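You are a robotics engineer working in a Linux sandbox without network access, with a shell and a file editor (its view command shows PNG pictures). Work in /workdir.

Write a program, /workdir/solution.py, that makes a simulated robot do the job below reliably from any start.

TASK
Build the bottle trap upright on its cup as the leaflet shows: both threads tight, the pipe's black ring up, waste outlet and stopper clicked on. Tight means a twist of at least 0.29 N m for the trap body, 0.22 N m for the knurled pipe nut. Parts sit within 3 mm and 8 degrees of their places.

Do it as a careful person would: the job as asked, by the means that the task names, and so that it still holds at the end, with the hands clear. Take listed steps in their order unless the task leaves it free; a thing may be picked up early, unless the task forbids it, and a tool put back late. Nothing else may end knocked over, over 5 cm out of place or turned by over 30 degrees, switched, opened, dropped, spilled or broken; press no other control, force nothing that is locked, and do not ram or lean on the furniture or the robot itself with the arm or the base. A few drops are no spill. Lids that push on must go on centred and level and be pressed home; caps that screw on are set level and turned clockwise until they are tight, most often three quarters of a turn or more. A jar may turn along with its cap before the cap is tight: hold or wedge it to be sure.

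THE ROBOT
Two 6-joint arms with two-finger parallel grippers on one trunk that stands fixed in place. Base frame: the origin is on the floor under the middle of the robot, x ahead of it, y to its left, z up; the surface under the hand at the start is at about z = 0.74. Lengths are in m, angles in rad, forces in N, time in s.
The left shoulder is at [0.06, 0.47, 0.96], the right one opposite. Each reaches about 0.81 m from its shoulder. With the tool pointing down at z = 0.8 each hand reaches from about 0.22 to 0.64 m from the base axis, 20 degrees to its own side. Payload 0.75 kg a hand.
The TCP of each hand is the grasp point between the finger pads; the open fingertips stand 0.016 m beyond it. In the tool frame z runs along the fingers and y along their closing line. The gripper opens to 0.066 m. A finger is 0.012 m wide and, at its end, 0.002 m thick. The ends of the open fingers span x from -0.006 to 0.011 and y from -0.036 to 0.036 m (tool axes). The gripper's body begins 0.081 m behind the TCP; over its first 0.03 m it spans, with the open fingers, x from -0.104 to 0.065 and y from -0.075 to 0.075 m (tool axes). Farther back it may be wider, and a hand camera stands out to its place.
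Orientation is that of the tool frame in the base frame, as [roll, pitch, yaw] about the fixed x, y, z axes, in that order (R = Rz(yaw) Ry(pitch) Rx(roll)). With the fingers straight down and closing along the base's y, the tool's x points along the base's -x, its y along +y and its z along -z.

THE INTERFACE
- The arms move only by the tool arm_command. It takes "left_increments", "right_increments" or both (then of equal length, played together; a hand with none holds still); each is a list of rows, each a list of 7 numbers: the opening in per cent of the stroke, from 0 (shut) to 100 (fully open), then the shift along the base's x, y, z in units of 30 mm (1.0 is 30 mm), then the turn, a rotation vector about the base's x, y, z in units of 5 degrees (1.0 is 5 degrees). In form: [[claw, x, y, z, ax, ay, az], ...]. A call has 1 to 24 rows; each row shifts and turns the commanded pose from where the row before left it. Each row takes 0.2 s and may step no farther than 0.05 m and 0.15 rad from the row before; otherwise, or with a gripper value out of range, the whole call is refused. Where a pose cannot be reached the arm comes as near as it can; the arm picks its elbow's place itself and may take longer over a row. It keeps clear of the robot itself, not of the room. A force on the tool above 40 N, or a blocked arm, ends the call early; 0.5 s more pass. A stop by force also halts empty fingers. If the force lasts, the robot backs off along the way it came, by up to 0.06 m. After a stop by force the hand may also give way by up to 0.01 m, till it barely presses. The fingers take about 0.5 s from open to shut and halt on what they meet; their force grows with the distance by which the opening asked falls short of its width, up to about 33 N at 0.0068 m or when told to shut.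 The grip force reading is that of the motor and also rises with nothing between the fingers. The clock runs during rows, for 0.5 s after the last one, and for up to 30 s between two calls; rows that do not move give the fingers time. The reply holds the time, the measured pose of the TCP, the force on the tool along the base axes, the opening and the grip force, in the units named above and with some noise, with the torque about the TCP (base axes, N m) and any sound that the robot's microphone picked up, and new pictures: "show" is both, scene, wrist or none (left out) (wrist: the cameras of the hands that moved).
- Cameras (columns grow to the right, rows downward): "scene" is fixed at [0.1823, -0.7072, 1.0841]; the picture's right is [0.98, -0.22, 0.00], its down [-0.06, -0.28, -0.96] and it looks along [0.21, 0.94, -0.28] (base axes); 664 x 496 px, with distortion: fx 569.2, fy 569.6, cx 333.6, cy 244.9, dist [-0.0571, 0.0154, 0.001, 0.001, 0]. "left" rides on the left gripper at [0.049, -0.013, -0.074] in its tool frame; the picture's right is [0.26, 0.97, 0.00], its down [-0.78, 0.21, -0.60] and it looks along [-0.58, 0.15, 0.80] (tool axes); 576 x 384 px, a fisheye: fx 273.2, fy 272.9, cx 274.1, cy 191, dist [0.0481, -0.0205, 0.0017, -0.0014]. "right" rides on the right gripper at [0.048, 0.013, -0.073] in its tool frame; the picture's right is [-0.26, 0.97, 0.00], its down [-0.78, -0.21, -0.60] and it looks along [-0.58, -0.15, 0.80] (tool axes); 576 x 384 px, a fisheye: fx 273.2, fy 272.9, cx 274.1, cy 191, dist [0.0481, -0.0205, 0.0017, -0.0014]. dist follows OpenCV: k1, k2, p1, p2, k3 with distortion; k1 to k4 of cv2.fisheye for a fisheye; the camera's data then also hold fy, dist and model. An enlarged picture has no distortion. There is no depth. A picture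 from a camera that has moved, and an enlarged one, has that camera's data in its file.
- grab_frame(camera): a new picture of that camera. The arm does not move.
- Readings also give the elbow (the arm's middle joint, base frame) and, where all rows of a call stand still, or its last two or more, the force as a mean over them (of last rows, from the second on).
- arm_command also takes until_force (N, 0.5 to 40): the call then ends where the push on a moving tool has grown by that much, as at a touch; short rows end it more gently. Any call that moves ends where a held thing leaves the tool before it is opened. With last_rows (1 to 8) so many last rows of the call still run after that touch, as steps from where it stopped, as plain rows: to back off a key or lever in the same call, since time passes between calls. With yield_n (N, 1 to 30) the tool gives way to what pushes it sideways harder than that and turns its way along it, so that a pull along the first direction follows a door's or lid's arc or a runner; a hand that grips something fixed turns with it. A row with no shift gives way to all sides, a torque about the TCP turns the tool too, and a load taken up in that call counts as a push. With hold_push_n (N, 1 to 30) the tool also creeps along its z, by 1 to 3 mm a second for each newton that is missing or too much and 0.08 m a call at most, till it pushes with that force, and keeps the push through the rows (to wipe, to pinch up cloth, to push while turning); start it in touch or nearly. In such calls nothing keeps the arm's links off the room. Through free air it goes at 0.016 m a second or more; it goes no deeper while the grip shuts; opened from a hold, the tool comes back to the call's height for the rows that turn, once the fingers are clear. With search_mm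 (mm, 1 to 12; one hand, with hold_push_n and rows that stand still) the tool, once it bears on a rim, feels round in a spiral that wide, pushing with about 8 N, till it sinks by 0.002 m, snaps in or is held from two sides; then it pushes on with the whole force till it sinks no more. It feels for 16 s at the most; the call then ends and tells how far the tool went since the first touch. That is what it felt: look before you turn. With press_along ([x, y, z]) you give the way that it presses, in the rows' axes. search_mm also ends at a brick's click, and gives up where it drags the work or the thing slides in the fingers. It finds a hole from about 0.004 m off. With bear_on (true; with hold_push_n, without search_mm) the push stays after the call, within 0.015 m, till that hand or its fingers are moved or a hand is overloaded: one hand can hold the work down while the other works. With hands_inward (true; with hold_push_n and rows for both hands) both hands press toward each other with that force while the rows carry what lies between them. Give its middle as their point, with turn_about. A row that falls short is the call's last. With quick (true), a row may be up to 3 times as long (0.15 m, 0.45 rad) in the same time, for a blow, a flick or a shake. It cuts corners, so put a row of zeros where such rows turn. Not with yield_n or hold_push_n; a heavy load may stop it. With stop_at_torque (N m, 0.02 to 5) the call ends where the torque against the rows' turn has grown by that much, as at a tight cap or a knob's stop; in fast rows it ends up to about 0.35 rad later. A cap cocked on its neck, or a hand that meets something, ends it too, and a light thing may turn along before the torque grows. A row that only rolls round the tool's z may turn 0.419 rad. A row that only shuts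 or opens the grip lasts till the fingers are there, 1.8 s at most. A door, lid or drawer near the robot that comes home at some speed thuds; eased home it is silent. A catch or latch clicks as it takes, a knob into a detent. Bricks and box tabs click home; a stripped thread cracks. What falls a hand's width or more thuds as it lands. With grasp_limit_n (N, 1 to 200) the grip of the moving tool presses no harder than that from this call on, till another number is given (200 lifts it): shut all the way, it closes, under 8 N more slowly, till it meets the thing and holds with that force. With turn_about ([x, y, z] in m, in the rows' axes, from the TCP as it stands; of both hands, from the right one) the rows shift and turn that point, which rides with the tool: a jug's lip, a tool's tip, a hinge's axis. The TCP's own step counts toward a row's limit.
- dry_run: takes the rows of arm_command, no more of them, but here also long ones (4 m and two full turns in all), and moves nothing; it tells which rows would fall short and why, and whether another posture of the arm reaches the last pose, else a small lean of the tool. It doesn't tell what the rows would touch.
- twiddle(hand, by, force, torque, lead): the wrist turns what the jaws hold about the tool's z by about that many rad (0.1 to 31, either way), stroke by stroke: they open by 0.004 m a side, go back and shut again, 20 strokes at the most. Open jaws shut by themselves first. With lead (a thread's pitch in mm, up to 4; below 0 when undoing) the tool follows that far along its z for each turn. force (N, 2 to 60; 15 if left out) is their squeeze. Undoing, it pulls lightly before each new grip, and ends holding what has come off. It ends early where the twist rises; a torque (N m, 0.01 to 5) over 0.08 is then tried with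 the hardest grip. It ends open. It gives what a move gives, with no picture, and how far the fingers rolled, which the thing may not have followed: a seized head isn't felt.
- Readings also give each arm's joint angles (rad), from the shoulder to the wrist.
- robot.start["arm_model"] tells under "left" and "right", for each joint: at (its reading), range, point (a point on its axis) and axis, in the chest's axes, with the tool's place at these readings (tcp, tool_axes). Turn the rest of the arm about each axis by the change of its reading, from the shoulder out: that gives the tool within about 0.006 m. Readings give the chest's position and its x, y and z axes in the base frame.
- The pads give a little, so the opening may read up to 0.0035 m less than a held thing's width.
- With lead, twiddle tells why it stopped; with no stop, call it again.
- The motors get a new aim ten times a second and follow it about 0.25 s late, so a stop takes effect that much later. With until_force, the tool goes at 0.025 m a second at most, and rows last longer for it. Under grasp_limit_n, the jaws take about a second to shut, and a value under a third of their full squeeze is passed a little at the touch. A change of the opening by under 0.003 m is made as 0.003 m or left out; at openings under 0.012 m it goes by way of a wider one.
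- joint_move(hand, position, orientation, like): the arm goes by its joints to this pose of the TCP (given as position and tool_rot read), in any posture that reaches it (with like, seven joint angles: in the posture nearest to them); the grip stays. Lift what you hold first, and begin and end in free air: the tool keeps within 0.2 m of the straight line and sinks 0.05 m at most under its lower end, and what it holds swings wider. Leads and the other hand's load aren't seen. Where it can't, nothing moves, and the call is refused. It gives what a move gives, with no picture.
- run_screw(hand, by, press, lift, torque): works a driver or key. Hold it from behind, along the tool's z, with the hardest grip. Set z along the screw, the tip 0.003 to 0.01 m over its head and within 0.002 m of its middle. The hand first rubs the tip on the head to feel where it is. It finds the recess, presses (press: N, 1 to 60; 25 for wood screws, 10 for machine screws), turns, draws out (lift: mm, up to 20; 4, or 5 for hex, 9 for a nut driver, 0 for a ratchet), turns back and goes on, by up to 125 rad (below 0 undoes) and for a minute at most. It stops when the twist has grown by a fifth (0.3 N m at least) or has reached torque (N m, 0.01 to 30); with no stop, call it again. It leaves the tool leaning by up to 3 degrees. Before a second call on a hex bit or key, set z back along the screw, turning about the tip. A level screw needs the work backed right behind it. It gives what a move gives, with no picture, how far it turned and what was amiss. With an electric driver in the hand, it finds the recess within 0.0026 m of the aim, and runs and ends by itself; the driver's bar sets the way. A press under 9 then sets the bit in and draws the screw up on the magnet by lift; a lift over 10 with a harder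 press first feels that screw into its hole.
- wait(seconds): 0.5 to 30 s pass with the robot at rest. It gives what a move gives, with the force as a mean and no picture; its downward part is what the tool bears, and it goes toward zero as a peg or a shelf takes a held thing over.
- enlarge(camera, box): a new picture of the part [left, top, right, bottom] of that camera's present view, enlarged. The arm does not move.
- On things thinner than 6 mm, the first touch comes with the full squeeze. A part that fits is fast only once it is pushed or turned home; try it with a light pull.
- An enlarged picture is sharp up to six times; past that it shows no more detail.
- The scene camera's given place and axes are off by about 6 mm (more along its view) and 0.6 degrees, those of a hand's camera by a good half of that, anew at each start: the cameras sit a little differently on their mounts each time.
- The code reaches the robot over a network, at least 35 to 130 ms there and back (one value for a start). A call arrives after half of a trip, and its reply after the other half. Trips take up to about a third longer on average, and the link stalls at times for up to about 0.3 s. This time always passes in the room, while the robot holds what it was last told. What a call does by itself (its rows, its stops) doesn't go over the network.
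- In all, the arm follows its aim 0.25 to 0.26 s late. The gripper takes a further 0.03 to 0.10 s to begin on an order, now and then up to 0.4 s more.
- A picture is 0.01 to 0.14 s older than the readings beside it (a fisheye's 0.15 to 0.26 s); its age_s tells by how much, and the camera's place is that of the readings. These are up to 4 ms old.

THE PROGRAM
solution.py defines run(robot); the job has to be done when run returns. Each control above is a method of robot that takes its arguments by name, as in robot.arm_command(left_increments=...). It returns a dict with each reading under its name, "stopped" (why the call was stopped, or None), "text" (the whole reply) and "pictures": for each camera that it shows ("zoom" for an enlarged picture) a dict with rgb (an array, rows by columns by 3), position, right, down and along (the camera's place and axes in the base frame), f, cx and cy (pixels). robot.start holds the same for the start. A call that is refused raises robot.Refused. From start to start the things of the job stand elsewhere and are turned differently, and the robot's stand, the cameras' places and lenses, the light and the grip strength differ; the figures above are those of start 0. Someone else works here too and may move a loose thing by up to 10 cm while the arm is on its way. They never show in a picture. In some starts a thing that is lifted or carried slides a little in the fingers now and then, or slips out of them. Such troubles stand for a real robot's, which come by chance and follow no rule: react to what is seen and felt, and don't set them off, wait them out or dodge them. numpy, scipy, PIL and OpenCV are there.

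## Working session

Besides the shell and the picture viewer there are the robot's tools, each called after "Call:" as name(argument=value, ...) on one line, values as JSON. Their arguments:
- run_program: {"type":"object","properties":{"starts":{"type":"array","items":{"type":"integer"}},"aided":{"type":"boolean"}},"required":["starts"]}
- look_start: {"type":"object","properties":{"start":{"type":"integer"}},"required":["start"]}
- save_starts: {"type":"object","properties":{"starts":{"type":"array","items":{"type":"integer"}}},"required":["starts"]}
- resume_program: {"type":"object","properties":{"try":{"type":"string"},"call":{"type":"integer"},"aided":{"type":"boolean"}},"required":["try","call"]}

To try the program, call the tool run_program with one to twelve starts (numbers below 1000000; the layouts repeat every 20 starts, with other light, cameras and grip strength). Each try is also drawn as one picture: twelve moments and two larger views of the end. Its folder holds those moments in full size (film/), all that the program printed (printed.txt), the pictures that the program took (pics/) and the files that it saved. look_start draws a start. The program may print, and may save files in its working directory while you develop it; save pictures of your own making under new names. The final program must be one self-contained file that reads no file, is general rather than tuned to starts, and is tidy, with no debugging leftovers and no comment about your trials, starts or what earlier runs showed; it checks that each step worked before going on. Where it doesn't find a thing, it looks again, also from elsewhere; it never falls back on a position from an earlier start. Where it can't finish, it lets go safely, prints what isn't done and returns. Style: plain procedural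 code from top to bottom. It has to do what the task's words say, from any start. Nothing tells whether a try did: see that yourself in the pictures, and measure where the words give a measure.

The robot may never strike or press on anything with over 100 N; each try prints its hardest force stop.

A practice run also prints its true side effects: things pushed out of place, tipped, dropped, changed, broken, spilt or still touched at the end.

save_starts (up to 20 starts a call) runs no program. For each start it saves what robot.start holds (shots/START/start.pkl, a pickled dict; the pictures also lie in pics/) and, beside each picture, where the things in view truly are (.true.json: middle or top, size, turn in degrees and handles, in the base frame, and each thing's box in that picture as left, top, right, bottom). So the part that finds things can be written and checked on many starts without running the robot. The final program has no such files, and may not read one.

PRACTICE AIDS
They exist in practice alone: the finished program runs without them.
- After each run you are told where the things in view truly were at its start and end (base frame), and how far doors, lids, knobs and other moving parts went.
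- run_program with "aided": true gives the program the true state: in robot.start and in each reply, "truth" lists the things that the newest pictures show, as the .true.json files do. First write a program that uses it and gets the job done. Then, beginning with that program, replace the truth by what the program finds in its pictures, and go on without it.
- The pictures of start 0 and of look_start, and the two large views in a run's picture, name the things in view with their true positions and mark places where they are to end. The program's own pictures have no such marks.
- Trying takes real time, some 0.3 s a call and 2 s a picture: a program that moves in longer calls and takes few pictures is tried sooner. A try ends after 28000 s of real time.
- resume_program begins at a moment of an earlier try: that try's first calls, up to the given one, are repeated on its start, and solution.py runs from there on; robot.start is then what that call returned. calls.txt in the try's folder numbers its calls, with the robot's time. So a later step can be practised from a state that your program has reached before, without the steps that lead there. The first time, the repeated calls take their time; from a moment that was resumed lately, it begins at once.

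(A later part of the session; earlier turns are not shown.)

```bash
cd /workdir && cat dev/p3_vis.py
```

```text
# Corners of a finger in tool axes, y counted from its side of the gap.
FINGER = np.array([[x, y, z] for z, xs, ys in ((16, (-1.5, 8.3), (0, 1.9)), (-14, (-12, 14.4), (2.9, 15)), (-45, (-23, 28), (5.9, 29)), (-85, (-25, 25), (9, 30))) for x in xs for y in ys]) / 1000
FINGER_FACES = np.unique(ConvexHull(FINGER).equations.round(6), axis=0)
FINGER_EDGES = ((3, 7), (2, 0), (0, 4))


def unit(vector):
    return np.asarray(vector, float) / np.linalg.norm(vector)


def heading(angle):
    return np.array([math.cos(angle), math.sin(angle), 0.0])


def turn(vector):
    return Rotation.from_rotvec(vector).as_matrix()


def turn_between(a, b):
    return Rotation.from_matrix(b @ a.T).as_rotvec()


def nearest_rotation(matrix):
    u, _, vt = np.linalg.svd(matrix)
    return u @ vt


def across(axis, hint):
    first = hint - axis * (hint @ axis)
    first = unit(first if np.linalg.norm(first) > 1e-9 else np.cross(axis, [0.6, 0.8, 0.0]))
    return first, np.cross(axis, first)


def project(view, points):
    local = (np.asarray(points) - view["at"]) @ view["axes"]
    x, y, z = local[..., 0], local[..., 1], local[..., 2]
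    if view.get("model") == "fisheye":
        radius = np.hypot(x, y) + 1e-12
        angle = np.arctan2(radius, z)
        k, a2 = view["dist"], angle * angle
        scale = angle * (1 + a2 * (k[0] + a2 * (k[1] + a2 * (k[2] + a2 * k[3])))) / radius
    else:
        scale = 1 / np.maximum(z, 1e-4)
    return np.stack([view["cx"] + view["f"] * scale * x, view["cy"] + view.get("fy", view["f"]) * scale * y], -1)


def make_view(picture, at, axes, fingers=()):
    smooth = cv2.GaussianBlur(np.sqrt(picture["rgb"].astype(np.float32) + 8) * 16, (0, 0), 0.9)
    return {**picture, "at": at, "axes": axes, "fingers": fingers, "smooth": smooth}


def inside(view, pixels, margin=4):
    height, width = view["rgb"].shape[:2]
    return (pixels[..., 0] > margin) & (pixels[..., 0] < width - margin) & (pixels[..., 1] > margin) & (pixels[..., 1] < height - margin)


def behind_fingers(view, points):
    hit = np.zeros(len(points), bool)
    for origin, axes in view["fingers"]:
        normals = FINGER_FACES[:, :3] @ axes.T
        start = normals @ (view["at"] - origin) + FINGER_FACES[:, 3] - 0.0007
        rate = (points - view["at"]) @ normals.T
        crossing = -start / np.where(np.abs(rate) < 1e-12, 1e-12, rate)
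        enter, leave = np.where(rate < 0, crossing, 0).max(1), np.where(rate >= 0, crossing, 1).min(1)
        hit |= enter < np.minimum(leave, 1)
    return hit


def behind_part(name, base, axis, eye, points):
    """Which points a turned part hides from the eye."""
    profile = PROFILES[name]
    start, ray = points - base, eye - points
    z0, dz = start @ axis, ray @ axis
    a = (ray * ray).sum(1) - dz * dz
    b = (start * ray).sum(1) - z0 * dz
    c = (start * start).sum(1) - z0 * z0
    r1, z1 = profile[:, :1], profile[:, 1:]
    r2, z2 = np.roll(r1, -1, 0), np.roll(z1, -1, 0)
    rise = np.where(np.abs(z2 - z1) < 2e-6, 2e-6, z2 - z1)
    slope = (r2 - r1) / rise
    r0, dr = r1 + slope * (z0 - z1), slope * dz
    qa, qb, qc = a - dr * dr, b - r0 * dr, c - r0 * r0
    disc = qb * qb - qa * qc
    root = np.sqrt(np.maximum(disc, 0))
    hit = np.zeros(len(points), bool)
    for sign in (-1, 1):
        t = (-qb + sign * root) / np.where(np.abs(qa) < 1e-14, 1e-14, qa)
        share = (z0 + t * dz - z1) / rise
        hit |= ((disc > 0) & (t > 0) & (t < 1) & (share >= 0) & (share <= 1)).any(0)
    return hit


def part_edges(name, base, axis, eye, spacing):
    """Points and tangents on the rims and the silhouette of a turned part."""
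    profile = PROFILES[name]
    e1, e2 = across(axis, eye - base)
    far, high = (eye - base) @ e1, (eye - base) @ axis
    step = np.roll(profile, -1, 0) - profile
    normal = np.stack([step[:, 1], -step[:, 0]], 1) / np.linalg.norm(step, axis=1)[:, None]
    rows = [np.zeros((0, 10))]
    for i, (_, _, marks) in enumerate(SECTIONS[name]):
        (r, z), (nr, nz) = profile[i], normal[i]
        if "R" in marks:
            count = max(16, int(2 * math.pi * r / spacing))
            phi = (np.arange(count) + 0.5) * 2 * math.pi / count
            rows.append(np.stack(np.broadcast_arrays(phi, r, z, *unit(normal[i] + normal[i - 1]), 1.0, 0.0, 0.0, i, 0.0), 1))
        if "S" in marks and abs(cosine := (r - nz * (high - z) / nr) / max(far, 1e-6)) < 0.97:
            length = np.linalg.norm(step[i])
            count = max(1, int(length / spacing))
            share = np.tile((np.arange(count) + 0.5) / count, 2)
            phi = np.repeat([1, -1], count) * math.acos(cosine)
            rows.append(np.stack(np.broadcast_arrays(phi, r + share * step[i, 0], z + share * step[i, 1], nr, nz, 0.0, *step[i] / length, i, share), 1))
    phi, r, z, nr, nz, tphi, tr, tz, corner, share = np.vstack(rows).T[:, :, None]
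    radial = np.cos(phi) * e1 + np.sin(phi) * e2
    return base + r * radial + z * axis, tphi * np.cross(axis, radial) + tr * radial + tz * axis, nr * radial + nz * axis, np.hstack([corner, share, radial])


def solids(thing):
    """The turned solids of a thing: name, foot and axis of each."""
    found = [(name, thing["base"] + height * thing["axis"], thing["axis"]) for name, height in thing["parts"].items()]
    if "body" in thing["parts"] and thing.get("spout") is not None:
        found.append(("spout", thing["base"] + (thing["parts"]["body"] + SPOUT_HEIGHT) * thing["axis"], across(thing["axis"], thing["spout"])[0]))
    return found


def in_sight(view, points, things):
    seen = inside(view, project(view, points)) & ~behind_fingers(view, points)
    for thing in things:
        for solid in solids(thing):
            seen[seen] = ~behind_part(*solid, view["at"], points[seen])
    return seen


def outline(view, thing, spacing, others=()):
    """The edge points of a thing that the camera sees, with their tangents."""
    points, tangents, outward, _ = map(np.vstack, zip(*(part_edges(*solid, view["at"], spacing) for solid in solids(thing))))
    seen = in_sight(view, points + 1e-4 * outward, [thing, *others])
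    return points[seen], tangents[seen]


def edge_normals(view, points, tangents):
    pixels = project(view, points)
    along = project(view, points + 1e-4 * tangents) - pixels
    along /= np.linalg.norm(along, axis=-1)[..., None] + 1e-12
    return pixels, np.stack([-along[..., 1], along[..., 0]], -1)


def find_edges(view, pixels, normals, reach):
    """Offsets and strengths of the strongest edges on the normal through each pixel."""
    offsets = np.arange(-reach - 2, reach + 3, dtype=float)
    line = 0
    for side in (-2, 0, 2):
        at = (pixels + side * normals[:, ::-1] * [1, -1])[:, None] + offsets[:, None] * normals[:, None]
        line = line + cv2.remap(view["smooth"], at.astype(np.float32), None, cv2.INTER_LINEAR, borderMode=cv2.BORDER_REPLICATE) / 3
    slope = np.linalg.norm(line[:, 2:] - line[:, :-2], axis=2) / 2
    before, here, after = slope[:, :-2], slope[:, 1:-1], slope[:, 2:]
    peak = np.where((here > before) & (here >= after), here, 0)
    shift = offsets[2:-2] + np.clip(0.5 * (before - after) / np.minimum(before - 2 * here + after, -1e-9), -0.5, 0.5)
    best = np.argsort(-peak, 1)[:, :5]
    peak = np.take_along_axis(peak, best, 1)
    return np.take_along_axis(shift, best, 1), peak ** 2 / (peak ** 2 + 1.5 ** 2)


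def edge_field(view, blur):
    """Smoothed edge direction of each pixel as a double-angle vector."""
    gx = cv2.Sobel(view["smooth"], cv2.CV_32F, 1, 0) / 8
    gy = cv2.Sobel(view["smooth"], cv2.CV_32F, 0, 1) / 8
    xx, yy, xy = (gx * gx).sum(2), (gy * gy).sum(2), (gx * gy).sum(2)
    return cv2.GaussianBlur(np.dstack([xx - yy, 2 * xy]) / (xx + yy + 14)[..., None], (0, 0), blur)


def edge_score(field, pixels, normals, weights=None):
    value = cv2.remap(field, pixels.astype(np.float32), None, cv2.INTER_LINEAR)
    nx, ny = normals[..., 0], normals[..., 1]
    return np.average(value[..., 0] * (nx * nx - ny * ny) + value[..., 1] * 2 * nx * ny, -1, weights)


def balance(pixels, normals):
    """Weights that give all sides of an outline the same say, however many rims crowd on one of them."""
    facing = normals * np.sign(((pixels - (pixels.min(0) + pixels.max(0)) / 2) * normals).sum(1) + 1e-9)[:, None]
    return 1 / (np.maximum(facing @ facing.T, 0) ** 4).sum(1)


def snap(view, points, tangents, centre, blur, stiffness, pull):
    """The shift and turn about centre that lay model edges on the picture's edges, and how well each point then matches."""
    pixels, normals = edge_normals(view, points, tangents)
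    offsets, strengths = find_edges(view, pixels, normals, int(3 * blur + 2))
    slope = np.stack([((project(view, points + 1e-5 * e) - pixels) * normals).sum(1) / 1e-5 for e in np.eye(3)], 1)
    jacobian = np.hstack([slope, np.cross(points - centre, slope)])
    move = np.zeros(6)
    for _ in range(6):
        belief = strengths * np.exp(-0.5 * ((offsets - (jacobian @ move)[:, None]) / blur) ** 2)
        belief /= (belief.sum(1)[:, None] + 0.15) * blur ** 2
        move = np.linalg.solve(jacobian.T @ (belief.sum(1)[:, None] * jacobian) + np.diag(stiffness), jacobian.T @ (belief * offsets).sum(1) + stiffness * pull)
    return move, (strengths * np.exp(-0.5 * ((offsets - (jacobian @ move)[:, None]) / 1.2) ** 2)).max(1)


def height_of(thing):
    return max(height + EXTENTS[name][1] for name, height in thing["parts"].items())


def middle_of(thing):
    return thing["base"] + thing["axis"] * height_of(thing) / 2


def lowest(thing):
    return min(base[2] + (PROFILES[name] @ [-math.hypot(*axis[:2]), axis[2]]).min() for name, base, axis in solids(thing))


def is_upright(thing):
    return thing["axis"][2] > 0.92


def rest_poses(parts):
    """The poses in which a thing may lie on the table after a fall, its middle over the origin."""
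    poses = []
    for tilt in np.radians((0, *RESTS.get(list(parts)[-1], ()))):
        for yaw in np.radians(np.arange(0, 360, 10) if 0 < tilt < 3 else [0]):
            thing = {"parts": parts, "base": np.zeros(3), "axis": heading(yaw) * math.sin(tilt) + UP * math.cos(tilt)}
            poses.append({**thing, "base": UP * (TABLE + 0.003 - lowest(thing)) - middle_of(thing) * [1, 1, 0]})
    return poses


def refine(view, thing, others=(), blurs=(5, 3, 2, 1.3, 1, 1), lean=0.05, upright=None):
    thing, upright = dict(thing), thing["axis"] if upright is None else upright
    stiffness = np.array([1e4, 1e4, 1e4, *[10 / lean ** 2] * 3])
    for blur in blurs:
        points, tangents = outline(view, thing, 0.001, others)
        thing["count"] = len(points)
        if len(points) < 30:
            return {**thing, "match": 0.0}
        centre = points.mean(0)
        move, matches = snap(view, points, tangents, centre, blur, stiffness, np.r_[0, 0, 0, np.cross(thing["axis"], upright)])
        thing["base"], thing["axis"] = centre + move[:3] + turn(move[3:]) @ (thing["base"] - centre), turn(move[3:]) @ thing["axis"]
    return {**thing, "match": matches.mean(), "all round": np.average(matches, weights=balance(*edge_normals(view, points, tangents)))}


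def find_spout(view, thing, others=(), near=None):
    """The way in which the picture best shows the spout of a thing's body pointing, near a given way or any."""
    field = edge_field(view, 0.0008 * view["f"] / np.linalg.norm(thing["base"] - view["at"]))
    e1, e2 = across(thing["axis"], view["at"] - thing["base"])

    def merit(way):
        trial = {**thing, "spout": way}
        points, tangents, outward, _ = part_edges(*solids(trial)[-1], view["at"], 0.002)
        seen = in_sight(view, points + 1e-4 * outward, [trial, *others])
        return (edge_score(field, *edge_normals(view, points[None, seen], tangents[seen]))[0] - 0.15) * seen.sum() if seen.any() else 0

    ways = [math.cos(angle) * e1 + math.sin(angle) * e2 for angle in np.arange(0, 2 * math.pi, 0.04)]
    return max((way for way in ways if near is None or way @ near > 0.97 * (ways @ near).max()), key=merit)


def fit(view, thing, others=(), span=0.012, depth=0.012, lean=0.05):
    """The place and axis near the given ones at which a thing best matches the picture."""
    spout, thing = thing.get("spout") if thing.get("gripped") else None, {**thing, "spout": None}
    points, tangents = outline(view, thing, 0.003, others)
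    if len(points) < 10:
        return {**thing, "match": 0.0, "count": 0}
    ray = points.mean(0) - view["at"]
    e1, e2 = across(unit(ray), view["axes"][:, 0])
    field = edge_field(view, max(1, 0.0006 * view["f"] / np.linalg.norm(ray)))
    grid = np.arange(-span, span + 1e-9, 0.001)
    plane = (grid[:, None, None] * e1 + grid[:, None] * e2).reshape(-1, 3)
    starts = []
    for deep in np.linspace(-depth, depth, 2 * math.ceil(depth / 0.004) + 1):
        shifts = plane + deep * unit(ray)
        scores = edge_score(field, *edge_normals(view, points + shifts[:, None], tangents))
        starts.append((scores.max(), shifts[scores.argmax()]))
    starts.sort(key=lambda start: -start[0])
    found = max((refine(view, {**thing, "base": thing["base"] + shift}, others, lean=lean) for _, shift in starts[:4]), key=lambda found: found["match"])
    if "body" in thing["parts"] and found["match"] > 0.3:
        spouted = refine(view, {**found, "spout": find_spout(view, found, others, spout)}, others, (3, 2, 1.3, 1), lean, thing["axis"])
        return max({**found, "spout": spout}, spouted, key=lambda found: found["match"])
    return found


def find_mount(picture, at, axes, gap):
    """Where a hand's camera sits in tool axes, from the edges of the fingers in its picture."""
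    view = make_view(picture, at, axes)
    share = np.linspace(0.08, 0.92, 16)[:, None]
    edges = [((FINGER[a] + [0, gap / 2, 0]) * [1, side, 1], (FINGER[b] - FINGER[a]) * [1, side, 1]) for side in (-1, 1) for a, b in FINGER_EDGES]
    points = np.vstack([start + share * way for start, way in edges])
    tangents = np.repeat([unit(way) for _, way in edges], len(share), 0)
    grid = np.arange(-0.0105, 0.011, 0.00075)
    shifts = np.stack(np.meshgrid(grid, grid, grid), -1).reshape(-1, 3)
    view["at"] = at - shifts[edge_score(edge_field(view, 2.0), *edge_normals(view, points + shifts[:, None], tangents)).argmax()]
    for blur in (3, 2, 1, 1):
        seen = inside(view, project(view, points))
        move, matches = snap(view, points[seen], tangents[seen], view["at"], blur, np.array([1e4] * 3 + [1e9] * 3), np.zeros(6))
        view["at"] = view["at"] - move[:3]
    return view["at"], matches.mean()


def candidates(view, models, spot, extent):
    """The models, shifted over the table round a spot to where their outlines match the picture, the best first."""
    field = edge_field(view, 0.0012 * view["f"] / np.linalg.norm(np.r_[spot[:2], TABLE] - view["at"]))
    fine, coarse = np.arange(-0.019, 0.02, 0.002), np.arange(-extent, extent + 0.01, 0.04)
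    shifts = np.stack(np.meshgrid(fine, fine, [0.0]), -1).reshape(-1, 3)
    cells = np.stack(np.meshgrid(spot[0] + coarse, spot[1] + coarse, [0.0]), -1).reshape(-1, 3)
    cells = cells[(cells[:, 0] > 0.19) & (cells[:, 0] < 0.65)]
    scored = []
    for model in models:
        for cell in cells[inside(view, project(view, cells + middle_of(model)))]:
            points, tangents = outline({**view, "fingers": ()}, {**model, "base": model["base"] + cell}, 0.004)
            if len(points) >= 15:
                pixels, normals = edge_normals(view, points, tangents)
                scores = edge_score(field, project(view, points + shifts[:, None]), normals, balance(pixels, normals))
                if scores.max() > 0.25 and in_sight(view, points + shifts[scores.argmax()], []).mean() > 0.75:
                    scored.append((scores.max(), {**model, "base": model["base"] + cell + shifts[scores.argmax()]}))
    return [model for _, model in sorted(scored, key=lambda pair: -pair[0])]


def colour_fits(view, thing, others=()):
    """Whether a part has its own colour where the picture shows it."""
    name = next(iter(thing["parts"]))
    if name not in COLOURS:
        return True
    colour, circles = COLOURS[name]
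    e1, e2 = across(thing["axis"], view["at"] - thing["base"])
    points = np.array([thing["base"] + (r * (math.cos(angle) * e1 + math.sin(angle) * e2) + z * thing["axis"]) / 1000 for r, z in circles for angle in np.arange(0, 6.28, 0.1)])
    points = points[in_sight(view, points, [thing, *others])]
    if len(points) < 5:
        return False
    columns, rows = project(view, points).round().astype(int).T
    red, green, blue = np.median(view["rgb"][rows, columns], 0)
    return {"black": green < 0.55 * np.percentile(view["rgb"][..., 1], 80), "blue": blue > 1.1 * red, "green": green > 1.08 * max(red, blue)}[colour]


def find_tray(views, near):
    """The middle and the two level axes of the tray whose rim matches these pictures best."""
    grid, share = np.arange(-0.05, 0.051, 0.004), np.linspace(-0.85, 0.85, 12)[:, None]
    middles = np.stack(np.meshgrid(near[0] + grid, near[1] + grid, TRAY_RIM), -1).reshape(-1, 3)
    fields, found = [edge_field(view, 2.0) for view in views], []
    for angle in np.arange(0, math.pi, 0.035):
        axes = np.array([heading(angle), heading(angle + math.pi / 2)])
        halves = axes * TRAY_HALF[:, None]
        points = np.vstack([side * halves[k] + share * halves[1 - k] for k in (0, 1) for side in (-1, 1)])
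        tangents = np.repeat(axes[::-1], 2 * len(share), 0)
        scores = sum(edge_score(field, project(view, middles[:, None] + points), edge_normals(view, middles.mean(0) + points, tangents)[1]) for view, field in zip(views, fields))
        found.append((scores.max(), middles[scores.argmax()], axes))
    return max(found, key=lambda tray: tray[0])[1:]
```

```bash
cd /workdir && cat dev/p4_mot.py
```

```text
def call(name, **arguments):
    reply = getattr(state["robot"], name)(**arguments)
    if "left_position" in reply:
        state["reading"] = reply
    if "snap" in str(reply.get("heard")):
        state["snapped"] = True
    return reply


def reading(hand, name):
    return state["reading"][hand + "_" + name]


def set_up_arm(hand):
    start = state["robot"].start
    model, chest, picture = start["arm_model"][hand], np.array(start["chest position"]), start["pictures"][hand]
    axes = np.delete(model["axis"], 2, 0)
    tool = Rotation.from_euler("xyz", start[hand + "_tool_rot"]).as_matrix()
    arms[hand] = {
        "home": np.delete(model["at"], 2), "range": np.delete(model["range"], 2, 0),
        "points": np.delete(model["point"], 2, 0) + chest, "axes": axes / np.linalg.norm(axes, axis=1)[:, None],
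        "tcp": model["tcp"] + chest, "tool": nearest_rotation(np.transpose(model["tool_axes"])),
        "spin": np.sign(axes[5] @ model["tool_axes"][2]), "offset": np.zeros(6), "shift": np.zeros(3),
        "lag": np.r_[SAG, FRICTION], "doubt": np.diag([3e-3] * 6 + [1e-3] * 6) ** 2, "opening": WIDE, "held": None, "rows": 0,
        "lens": {"size": picture["rgb"].shape[1::-1], **{key: picture[key] for key in ("model", "dist", "f", "fy", "cx", "cy")}},
        "eye": tool.T @ (np.array(picture["position"]) - start[hand + "_position"]),
        "eye_axes": nearest_rotation(tool.T @ np.transpose([picture["right"], picture["down"], picture["along"]])),
    }


def forward(hand, q):
    """Tool position, tool axes and Jacobian as the robot reckons them at these joint angles."""
    arm = arms[hand]
    rotation, shift, axes, points = np.eye(3), np.zeros(3), [], []
    for point, axis, step in zip(arm["points"], arm["axes"], turn(arm["axes"] * (q - arm["home"])[:, None])):
        axes.append(rotation @ axis)
        points.append(rotation @ point + shift)
        shift = shift + rotation @ (point - step @ point)
        rotation = rotation @ step
    tcp = rotation @ arm["tcp"] + shift
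    return tcp, rotation @ arm["tool"], np.vstack([np.cross(axes, tcp - np.array(points)).T, np.transpose(axes)])


def joints(hand):
    """The joint readings, sharpened by the reading of the tool's pose."""
    q = np.delete(reading(hand, "joint angles"), 2)
    tcp, tool, jacobian = forward(hand, q)
    error = np.r_[reading(hand, "position") - tcp, turn_between(tool, Rotation.from_euler("xyz", reading(hand, "tool_rot")).as_matrix())]
    weighted = jacobian.T * [16, 16, 16, 1, 1, 1]
    return q + np.linalg.solve(weighted @ jacobian + np.eye(6), weighted @ error)


def pose(hand, q=None, point=TCP):
    """Where a point of the tool truly is, the tool's true axes, and the Jacobian of that point."""
    tcp, tool, jacobian = forward(hand, (joints(hand) if q is None else q) + arms[hand]["offset"])
    jacobian[:3] += np.cross(jacobian[3:].T, tool @ point).T
    return tcp + arms[hand]["shift"] + tool @ point, tool, jacobian


def solve(hand, q, point, axis, goal, goal_axis=UP):
    """Joint angles that bring a point and an axis of the tool to their goals, the wrist's roll kept."""
    q = np.array(q, float)
    for _ in range(30):
        at, tool, jacobian = pose(hand, q, point)
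        a = np.vstack([jacobian[:3, :5], 0.3 * np.cross(jacobian[3:, :5].T, tool @ axis).T])
        step = np.linalg.solve(a.T @ a + 1e-4 * np.eye(5), a.T @ np.r_[goal - at, 0.3 * (goal_axis - tool @ axis)])
        q[:5] += step * min(1, 0.4 / (np.abs(step).max() + 1e-12))
        q[2] = max(q[2], 0.2)
        if np.abs(step).max() < 3e-5:
            break
    return q


def lag_terms(hand, q, way):
    lever = np.ones(6)
    lever[1] = -forward(hand, q)[2][2, 1] / 0.45
    return np.hstack([np.diag(lever), np.diag(-way * lever)])


def command_for(hand, q, way=np.zeros(6)):
    """The command under which the joints, moving this way, come to rest at q."""
    return q - lag_terms(hand, q, way) @ arms[hand]["lag"]


def anchor(hand):
    """Make the commanded pose known, which drifts over many rows, by a joint move to where the arm is."""
    q = command_for(hand, joints(hand))
    tcp, tool, _ = forward(hand, q)
    try:
        call("joint_move", hand=hand, position=tcp.tolist(), orientation=Rotation.from_matrix(tool).as_euler("xyz").tolist(), like=np.insert(q, 2, 0).tolist())
        arms[hand].update(command=q, rows=0)
    except state["robot"].Refused:
        arms[hand].setdefault("command", q)


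def play(hand, commands):
    """Send commanded joint angles as rows of tool increments."""
    arm = arms[hand]
    claw = float(np.clip(arm["opening"] / WIDE * 100, 0, 100))
    rows, reached = [], []
    last = arm["command"]
    before = forward(hand, last)
    for command in commands:
        goal = forward(hand, command)
        count = int(max(np.linalg.norm(goal[0] - before[0]) / 0.04, np.linalg.norm(turn_between(before[1], goal[1])) / 0.14)) + 1
        for k in range(1, count + 1):
            reached.append(last + (command - last) * k / count)
            after = forward(hand, reached[-1])
            rows.append([claw, *((after[0] - before[0]) / 0.03).tolist(), *(np.degrees(turn_between(before[1], after[1])) / 5).tolist()])
            before = after
        last = command
    arm["rows"] += len(rows)
    for first in range(0, len(rows), 24):
        reply = call("arm_command", **{hand + "_increments": rows[first:first + 24]}, show="none")
        arm["command"] = reached[min(first + 24, len(rows)) - 1]
        if reply["stopped"]:
            arm["command"] = joints(hand)
            raise RuntimeError(f"the {hand} arm was stopped: {reply['stopped']}")
        if "out of reach" in reply["text"]:
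            anchor(hand)
            raise RuntimeError(f"the {hand} arm cannot reach its goal")


def follow(hand, path, learn=True):
    """Lead the joints along a path, commanding each ahead by its sag and friction, and learn these from where they land."""
    arm, begin, commands = arms[hand], joints(hand), []
    mark, way = begin, np.zeros(6)
    for q, ahead in zip(path, path[1:] + path[-1:]):
        moving = np.abs(ahead - mark) > 0.001
        mark, way = np.where(moving, q, mark), np.where(moving, np.sign(ahead - mark), way)
        commands.append(command_for(hand, q, way))
    play(hand, commands + commands[-1:])
    now = joints(hand)
    moved = (way != 0) & (np.abs(now - begin) > 0.001)
    if learn and moved.any():
        jacobian = forward(hand, now)[2] / SCATTER[:, None]
        scatter = np.linalg.inv(jacobian.T @ jacobian + np.eye(6) / 0.03 ** 2)
        travel = np.abs(now - begin)[:5].max()
        arm["doubt"][:6, :6] += scatter * (0.05 + 4 * travel) + np.eye(6) * (0.006 * travel) ** 2
        arm["doubt"][6:, 6:] += np.eye(6) * (0.002 * travel) ** 2
        terms = lag_terms(hand, now, way)[moved]
        gain = arm["doubt"] @ terms.T @ np.linalg.inv(terms @ arm["doubt"] @ terms.T + scatter[moved][:, moved] + np.eye(moved.sum()) * 0.0007 ** 2)
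        arm["lag"] += gain @ np.clip(now - path[-1], -0.02, 0.02)[moved]
        arm["doubt"] -= gain @ terms @ arm["doubt"]


def upright(tilt):
    """The vertical in tool axes when the fingers point outward by this angle."""
    return np.array([-math.sin(tilt), 0, -math.cos(tilt)])


def plan(hand, q, point, axis, goal, roll=None, speed=0.03):
    """Joint angles along a straight way of a point of the tool, starting and ending gently."""
    at, tool, _ = pose(hand, q, point)
    swing = Rotation.align_vectors([UP], [tool @ axis])[0].as_rotvec()
    first_roll = q[5]
    spin = 0 if roll is None else roll * arms[hand]["spin"] - arms[hand]["offset"][5] - q[5]
    count = int(1.5 * max(np.linalg.norm(goal - at) / speed, np.linalg.norm(swing) / 0.1, abs(spin) / 0.13)) + 2
    path = []
    for share in np.arange(1, count + 1) / count:
        share = share * share * (3 - 2 * share)
        q = solve(hand, np.r_[q[:5], first_roll + share * spin], point, axis, at + share * (goal - at), turn(share * swing) @ tool @ axis)
        path.append(q)
    if np.linalg.norm(pose(hand, q, point)[0] - goal) > 0.02:
        raise RuntimeError(f"the {hand} arm cannot reach its goal")
    return path


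def move(hand, point, axis, goal, roll=None, speed=0.03, learn=True):
    """Bring a point of the tool straight to its goal, with an axis of the tool upright."""
    follow(hand, plan(hand, joints(hand), point, axis, goal, roll, speed), learn)


def settle(hand, point, axis, goal, within=0.0012, within_height=0.0015, tries=3):
    """Correct the place of a point of the tool until it is near enough."""
    misses = []
    while True:
        error = goal - pose(hand, None, point)[0]
        misses.append(np.linalg.norm(error))
        if len(misses) > 2 and min(misses[-2:]) > 0.004:
            raise RuntimeError(f"the {hand} hand is blocked")
        if (math.hypot(*error[:2]) < within and abs(error[2]) < within_height) or (len(misses) > tries and misses[-1] < 0.003) or len(misses) > tries + 2:
            return
        move(hand, point, axis, goal, speed=0.008)


def retreat(hand, distance):
    at, tool, _ = pose(hand)
    move(hand, TCP, tool.T @ UP, at - tool[:, 2] * distance, speed=0.02)


def set_grip(hand, opening):
    arms[hand]["opening"] = opening
    play(hand, [command_for(hand, joints(hand))] * 5)


def pushing(hand, q, force):
    """The command under which the tool, resting on something at q, presses straight down with this force."""
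    at, tool, jacobian = pose(hand, q)
    down = solve(hand, q, TCP, tool.T @ UP, at - UP * 0.01) - q
    return command_for(hand, q, np.where(np.abs(down) > 0.003, np.sign(down), 0)) - force * jacobian[2] / STIFFNESS


def rolled(hand, command, angle):
    return command + np.r_[np.zeros(5), arms[hand]["spin"] * angle]


def other(hand):
    return HANDS[1 - HANDS.index(hand)]


def reach(hand, at):
    return np.linalg.norm(at[..., :2] - arms[hand]["points"][0, :2], axis=-1)


def outward(hand, at):
    return unit(np.r_[(at - arms[hand]["points"][0])[:2], 0])


def pitched(out, tilt):
    """The axes of a tool whose fingers point down and, by this angle, along a level direction."""
    return np.transpose([-out * math.cos(tilt) - UP * math.sin(tilt), np.cross(UP, out), out * math.sin(tilt) - UP * math.cos(tilt)])


def leaning(hand, at, tilt):
    return pitched(outward(hand, at), tilt)


def bare_hand(gap):
    """Points spread over a hand whose fingers are this far apart, in tool axes."""
    fingers = np.vstack([FINGER, (FINGER[:-4] + FINGER[4:]) / 2]) + [0, gap / 2, 0]
    return np.vstack([HAND_BODY, fingers, fingers * [1, -1, 1]])


def hand_points(hand):
    """Points spread over a hand and what it holds, in tool axes."""
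    points, held = [bare_hand(reading(hand, "finger_gap"))], arms[hand]["held"]
    for name, base, axis in solids(held) if held else ():
        e1, e2 = across(axis, UP)
        radius, height = EXTENTS[name]
        points.append([base + z * axis + radius * (math.cos(angle) * e1 + math.sin(angle) * e2) for z in np.linspace(0, height, 4) for angle in np.arange(8) * math.pi / 4])
    return np.vstack(points)


def clearance(points, obstacles):
    """How far these points keep from the robot's trunk and from some things."""
    gaps = [np.linalg.norm(np.maximum(points[:, ::2] - TRUNK_EDGE, 0), axis=1).min()]
    for name, base, axis in (solid for thing in obstacles for solid in solids(thing)):
        radius, height = EXTENTS[name]
        along = (points - base) @ axis
        sideways = np.linalg.norm(points - base - along[:, None] * axis, axis=1)
        gaps.append(np.hypot(np.maximum(sideways - radius, 0), np.maximum(np.abs(along - height / 2) - height / 2, 0)).min())
    return min(gaps)


def path_clearance(hand, path):
    """For each pose of a path, how far a hand keeps from the trunk, the table and the things, and how far from the other hand."""
    at, tool, _ = pose(other(hand))
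    theirs, own = at + hand_points(other(hand)) @ tool.T, hand_points(hand)
    gaps = []
    for q in path:
        at, tool, _ = pose(hand, q)
        points = at + own @ tool.T
        gaps.append((min(clearance(points, things.values()), points[:, 2].min() - TABLE + 0.005), cdist(points, theirs).min()))
    return np.array(gaps)


def clearest(hand, ways):
    """Follow the first of some paths that is clear, or else the clearest; an idle hand that is in the way makes room."""
    tried = []
    for path in ways:
        gaps = path_clearance(hand, path).min(1)
        tried.append((gaps.min(), path[1:]))
        if gaps.min() > min(0.02, 0.8 * gaps[0], 0.8 * gaps[-1]):
            break
    if not tried:
        raise RuntimeError(f"the {hand} arm cannot reach its goal")
    path = max(tried, key=lambda way: way[0])[1]
    if path_clearance(hand, path)[:, 1].min() < 0.015 and reading(other(hand), "grasp_force") < 5 and not is_parked(other(hand)):
        retreat(other(hand), 0.08)
        follow(other(hand), plan(other(hand), joints(other(hand)), TCP, upright(0.2), PARKING[other(hand)], 0.0))
    follow(hand, path)


def straight_ways(hand, point, axis, goal, roll):
    """The straight path to a goal, then ever higher ones, as far as they leave the forearm unrolled."""
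    q = joints(hand)
    at, tool, _ = pose(hand, q, point)
    for rise in (None, 0.0, 0.015, 0.03, 0.06, 0.1, 0.15):
        path = [q]
        try:
            if rise is not None:
                top = max(at[2], goal[2]) + rise
                path += plan(hand, q, point, tool.T @ UP, np.r_[at[:2], top])
                path += plan(hand, path[-1], point, axis, np.r_[goal[:2], top], roll)
            path += plan(hand, path[-1], point, axis, goal, roll)
        except RuntimeError:
            return
        if np.abs(path)[:, 3].max() < 0.4:
            yield path


def posture(hand, point, goal, tool, near=None):
    """Joint angles, near given ones or with the plainest wrist, that put a point of the tool at a goal with these tool axes; None if there are none."""
    arm, found = arms[hand], []
    for q in [np.r_[joints(hand)[0], 0.3, 1.5, 0, pitch, 0] for pitch in (1.0, -0.5)] if near is None else [near]:
        q = solve(hand, q, TCP, UP, goal - tool @ point, tool[:, 2])
        q[5] += arm["spin"] * turn_between(pose(hand, q)[1], tool) @ tool[:, 2]
        q[5] = (q[5] + math.pi) % (2 * math.pi) - math.pi if near is None else q[5]
        at, axes, _ = pose(hand, q, point)
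        margin = np.minimum(q - arm["range"][:, 0], arm["range"][:, 1] - q).min()
        if np.linalg.norm(at - goal) < 0.002 and np.linalg.norm(turn_between(axes, tool)) < 0.02 and margin > (0.2 if near is None else 0.04):
            found.append(q)
    return min(found, key=lambda q: abs(q[3]), default=None)


def sweep(stops, step):
    """A path of joint angles through some stops, resting gently at each."""
    path = stops[:1]
    for first, last in zip(stops, stops[1:]):
        shares = np.linspace(0, 1, int(1.5 * (np.abs(last - first) * [1, 1, 1, 0.5, 0.5, 0.4]).max() / step) + 3)[1:]
        path += [first + share * share * (3 - 2 * share) * (last - first) for share in shares]
    return path


def raised(hand, q, height):
    """A posture with its tool lifted to this height, if it is lower and can be."""
    at, tool, _ = pose(hand, q)
    return posture(hand, TCP, np.r_[at[:2], height], tool, q) if at[2] < height else None


def joint_ways(hand, goal):
    """The direct path of the joints to a posture, then ever higher ones."""
    q = joints(hand)
    for top in (0, 0.1, 0.15, 0.2, 0.26, 0.32):
        stops = [q, raised(hand, q, TABLE + top), raised(hand, goal, TABLE + top), goal]
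        yield sweep([stop for stop in stops if stop is not None], 0.05)


def swing(hand, goal):
    """Take a hand to any posture by its joints, over whatever stands in the way."""
    clearest(hand, joint_ways(hand, goal))


def travel(hand, point, axis, goal, roll=0.0):
    """Like move, but over whatever stands in the straight way."""
    arm = arms[hand]
    if arm["rows"] > 80 and not arm["held"]:
        anchor(hand)
    end = solve(hand, np.r_[joints(hand)[0], 0.3, 1.5, 0, 0.8, roll * arm["spin"] - arm["offset"][5]], point, axis, goal)
    plain = abs(end[3]) < 0.4 and np.linalg.norm(pose(hand, end, point)[0] - goal) < 0.02
    clearest(hand, itertools.chain(straight_ways(hand, point, axis, goal, roll), joint_ways(hand, end) if plain else ()))


def glide(hand, point, goal, tool, learn=True):
    """Bring a point of the tool slowly to a goal nearby, with these tool axes."""
    q = posture(hand, point, goal, tool, joints(hand))
    if q is None:
        raise RuntimeError(f"the {hand} arm cannot reach its goal")
    follow(hand, sweep([joints(hand), q], 0.02)[1:], learn)


def is_parked(hand):
    return np.linalg.norm(pose(hand)[0] - PARKING[hand]) < 0.02


def park(hand):
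    arms[hand]["opening"] = WIDE
    if not is_parked(hand):
        travel(hand, TCP, upright(0.2), PARKING[hand])
```

```bash
cd /workdir && cat dev/p5_see.py
```

```text
def placed(thing, origin, axes):
    """A thing given in a frame, in the frame in which that one has this origin and these axes."""
    spout = thing.get("spout")
    return {**thing, "base": origin + axes @ thing["base"], "axis": axes @ thing["axis"], "spout": None if spout is None else axes @ spout}


def in_tool(hand, thing):
    at, tool, _ = pose(hand)
    return placed(thing, -tool.T @ at, tool.T)


def in_room(hand, thing):
    return placed(thing, *pose(hand)[:2])


def standing(name, base):
    return {"parts": {name: 0.0}, "base": base, "axis": UP}


def hand_view(hand, picture, q=None):
    """A hand's picture with the true place of its camera and of the fingers that may hide something in it."""
    fingers = []
    for owner in (other(hand), hand):
        at, tool, _ = pose(owner, q if owner == hand else None)
        fingers += [(at + side * tool[:, 1] * reading(owner, "finger_gap") / 2, tool * [1, side, 1]) for side in (-1, 1)]
    return make_view(picture, at + tool @ arms[hand]["eye"], tool @ arms[hand]["eye_axes"], fingers)


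def look_at(hand, centre, radius):
    """An enlarged view of a ball in the room from a hand's camera."""
    at, tool, _ = pose(hand)
    lens = {**arms[hand]["lens"], "at": at + tool @ arms[hand]["eye"], "axes": tool @ arms[hand]["eye_axes"]}
    half = int(np.clip(lens["f"] * math.atan(radius / np.linalg.norm(centre - lens["at"])), 40, 150))
    u, v = np.clip(project(lens, centre), half, np.array(lens["size"]) - half).astype(int).tolist()
    return hand_view(hand, call("enlarge", camera=hand, box=[u - half, v - half, u + half, v + half])["pictures"]["zoom"])


def look(hand, thing, margin):
    return look_at(hand, middle_of(thing), math.hypot(height_of(thing) / 2, 0.028) + margin)


def calibrate_mount(hand):
    picture = call("enlarge", camera=hand, box=[140, 60, 420, 340])["pictures"]["zoom"]
    eye, match = find_mount(picture, arms[hand]["eye"], arms[hand]["eye_axes"], reading(hand, "finger_gap"))
    if match > 0.7:
        arms[hand]["eye"] = eye
    return match > 0.7


def calibrate_joints():
    """Fit the offsets of the joint readings so that all sightings of standing parts agree, upright and at their heights."""
    marks = sorted({sighting["mark"] for sighting in sightings})
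    spread = np.array(([0.03, 0.015, 0.015, 0.05, 0.04, 0.05] + [0.004, 0.004, 0.002]) * 2)
    places = np.zeros((len(marks), 2))
    for round_ in range(4):
        rows = [np.eye(18, 18 + 2 * len(marks)) / spread[:, None]]
        errors = [-np.concatenate([arms[hand][key] for hand in HANDS for key in ("offset", "shift")]) / spread]
        for sighting in sightings:
            at, tool, jacobian = pose(sighting["hand"], sighting["q"], sighting["point"])
            axis, first, mark = tool @ sighting["axis"], 9 * HANDS.index(sighting["hand"]), marks.index(sighting["mark"])
            row = np.zeros((5, 18 + 2 * len(marks)))
            row[:3, first:first + 9] = np.hstack([jacobian[:3], np.eye(3)])
            row[3:, first:first + 6] = np.cross(jacobian[3:].T, axis).T[:2]
            row[:2, 18 + 2 * mark:20 + 2 * mark] = -np.eye(2)
            error = (np.r_[places[mark], sighting["height"], 0, 0] - np.r_[at, axis[:2]]) / sighting["spread"]
            weight = 1 / np.sqrt(1 + (error / 2.5) ** 2) if round_ else np.ones(5)
            rows.append(row * (weight / sighting["spread"])[:, None])
            errors.append(error * weight)
        step = np.linalg.lstsq(np.vstack(rows), np.concatenate(errors), rcond=None)[0]
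        places += step[18:].reshape(-1, 2)
        for hand, part in zip(HANDS, (step[:9], step[9:18])):
            arms[hand]["offset"] += part[:6]
            arms[hand]["shift"] += part[6:]


def note(hand, name, found, same):
    """Keep the place of a thing, and learn the arms' offsets from it if it stands; same tells that it has not moved since it was last noted."""
    local, height = in_tool(hand, found), height_of(found)
    point = local["base"] + height * local["axis"]
    distance = np.linalg.norm(point - arms[hand]["eye"])
    mark = things[name]["seen"]["mark"] if same and "seen" in things[name] else len(sightings)
    sighting = {
        "hand": hand, "q": joints(hand), "local": local, "point": point, "axis": local["axis"], "mark": mark, "height": FLOORS[name] + height,
        "spread": np.array([0.0003 + 0.005 * distance] * 2 + [(0.0006 if name == "cup" else 0.0015) + 0.008 * distance] + [0.005 if height > 0.03 else 0.01] * 2),
    }
    things[name] = {"parts": found["parts"], "seen": sighting}
    if name not in fallen and abs(found["base"][2] - FLOORS[name]) < 0.035:
        sightings.append(sighting)
        calibrate_joints()
    for key, thing in things.items():
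        if "seen" in thing:
            now = placed(thing["seen"]["local"], *pose(thing["seen"]["hand"], thing["seen"]["q"])[:2])
            axis = now["axis"] if key in fallen and now["axis"][2] < 0.995 else UP
            thing.update(base=middle_of(now) - axis * height_of(now) / 2, axis=axis, spout=now["spout"])


def recognise(hand, name, guess, span, depth, poses=()):
    """A thing as a hand's camera sees it near a guess, or there in the best of some other poses; None if it is not there."""
    view, stack = look(hand, guess, span), len(guess["parts"]) > 1
    neighbours = [thing for key, thing in things.items() if key != name and np.linalg.norm(thing["base"] - guess["base"]) < 0.12]
    guesses = candidates(view, poses, middle_of(guess), 0.0)[:6] if poses else [guess]
    fits = [fit(view, guess, neighbours, 0.005 if poses else span, depth, 0.015 if stack and is_upright(guess) else 0.05) for guess in guesses]
    good = [found for found in fits if found["match"] > (0.48 if stack else 0.55 if name == "body" or name in fallen else 0.65) and colour_fits(view, found, neighbours)]
    return max(good, key=lambda found: found["match"], default=None)


def see(hand, name, span=0.012, still=0.01):
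    """Look at a thing where it was last seen; gives how far off it is, or None if it is not there."""
    guess = things[name]
    found = recognise(hand, name, guess, span, min(span, 0.02))
    if found is None:
        return None
    off = np.linalg.norm(found["base"] - guess["base"])
    note(hand, name, found, off < still)
    return off


def overlook(hand, spot):
    """Take a hand to where its camera has a wide view round a spot on the table, and take a picture."""
    spot = np.r_[spot[:2], TABLE]
    back = np.clip(reach(hand, spot) - 0.25, -0.05, 0.17)
    travel(hand, TCP, upright(math.atan((back + 0.065) / 0.34) - 0.27), spot - outward(hand, spot) * back + UP * 0.28)
    return call("grab_frame", camera=hand)["pictures"][hand]


def search(hand, picture, name, parts, spot):
    """Find a thing in a wide picture that a hand has just taken, and make sure of it by an enlarged one."""
    view, poses = hand_view(hand, picture), rest_poses(parts) if name in fallen else ()
    taken, tries = [middle_of(thing) - view["at"] for key, thing in things.items() if key != name], 4 if poses else 3
    for guess in candidates(view, poses or [{"parts": parts, "base": UP * FLOORS[name], "axis": UP}], spot, 0.2 if poses else 0.28):
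        ray = middle_of(guess) - view["at"]
        if tries and all(np.linalg.norm(np.cross(unit(ray), known)) > 0.028 for known in taken):
            found = recognise(hand, name, guess, 0.02, 0.012 if poses else 0.024, poses)
            if found is not None:
                note(hand, name, found, False)
                return True
            taken.append(ray)
            tries -= 1
    return False


def name_of(thing):
    return next(iter(thing["parts"]))


def find_again(hand, thing):
    """Search for a thing that is not where it was, first round its last place; if it is not seen standing there, it may have fallen over."""
    name = name_of(thing)
    things.pop(name, None)
    missing[name] = thing
    eyes = [eye for eye in (hand, other(hand)) if not arms[eye]["held"]]
    spots = thing["base"][:2] + np.array([[0, 0], [-0.06, 0.08], [-0.06, -0.08], [0.08, 0]])
    near = [(eye, spot) for spot in spots for eye in [eye for eye in eyes if reach(eye, spot) < 0.75][:1]]
    far = [(eye, np.array(spot)) for eye in eyes for spot in SURVEY[eye]]
    for places in ([] if name in fallen else near, near + far):
        for eye, spot in places:
            if search(eye, overlook(eye, spot), name, thing["parts"], spot):
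                del missing[name]
                return
        fallen.add(name)
    raise LookupError(f"the {name} is not to be found")


def survey():
    """Find all parts and both trays, and tie the two arms together by the cup; each new attempt looks from other places."""
    things.clear()
    sightings.clear()
    aside, shots = 0.04 * min(attempts["survey"], 1) * heading(2.4 * attempts["survey"]), {}
    attempts["survey"] += 1
    for hand in HANDS:
        names, shots[hand] = [name for name in GRIPS if GRIPS[name]["hand"] == hand], []
        for count, spot in enumerate(SURVEY[hand] + aside[:2]):
            if count >= 2 and all(name in things for name in names):
                break
            picture = overlook(hand, spot)
            shots[hand].append((picture, joints(hand)))
            for name in names:
                if name not in things and (name != "cup" or "body" in things):
                    search(hand, picture, name, {name: 0.0}, spot)
                elif name in things and name != "cup" and count == 1 and in_sight(hand_view(hand, picture), things[name]["base"] + 0.03 * np.eye(3), []).all():
                    see(hand, name, 0.02, 0.03)
        unseen = [name for name in names if name not in things]
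        if unseen:
            raise RuntimeError(f"the {unseen[0]} is not to be found")
    for hand in HANDS:
        overlook(hand, things["cup"]["base"])
    for hand in HANDS:
        if see(hand, "cup", 0.03, 0.05) is None:
            raise RuntimeError("the cup is not seen by both hands")
    state["homes"] = {name: np.r_[thing["base"][:2], FLOORS[name]] for name, thing in things.items()}
    state["trays"] = [
        find_tray([hand_view(hand, *shot) for shot in shots[hand]], np.mean([things[name]["base"] for name in GRIPS if GRIPS[name]["hand"] == hand and name != "cup"], 0))
        for hand in HANDS
    ]
    return True
```

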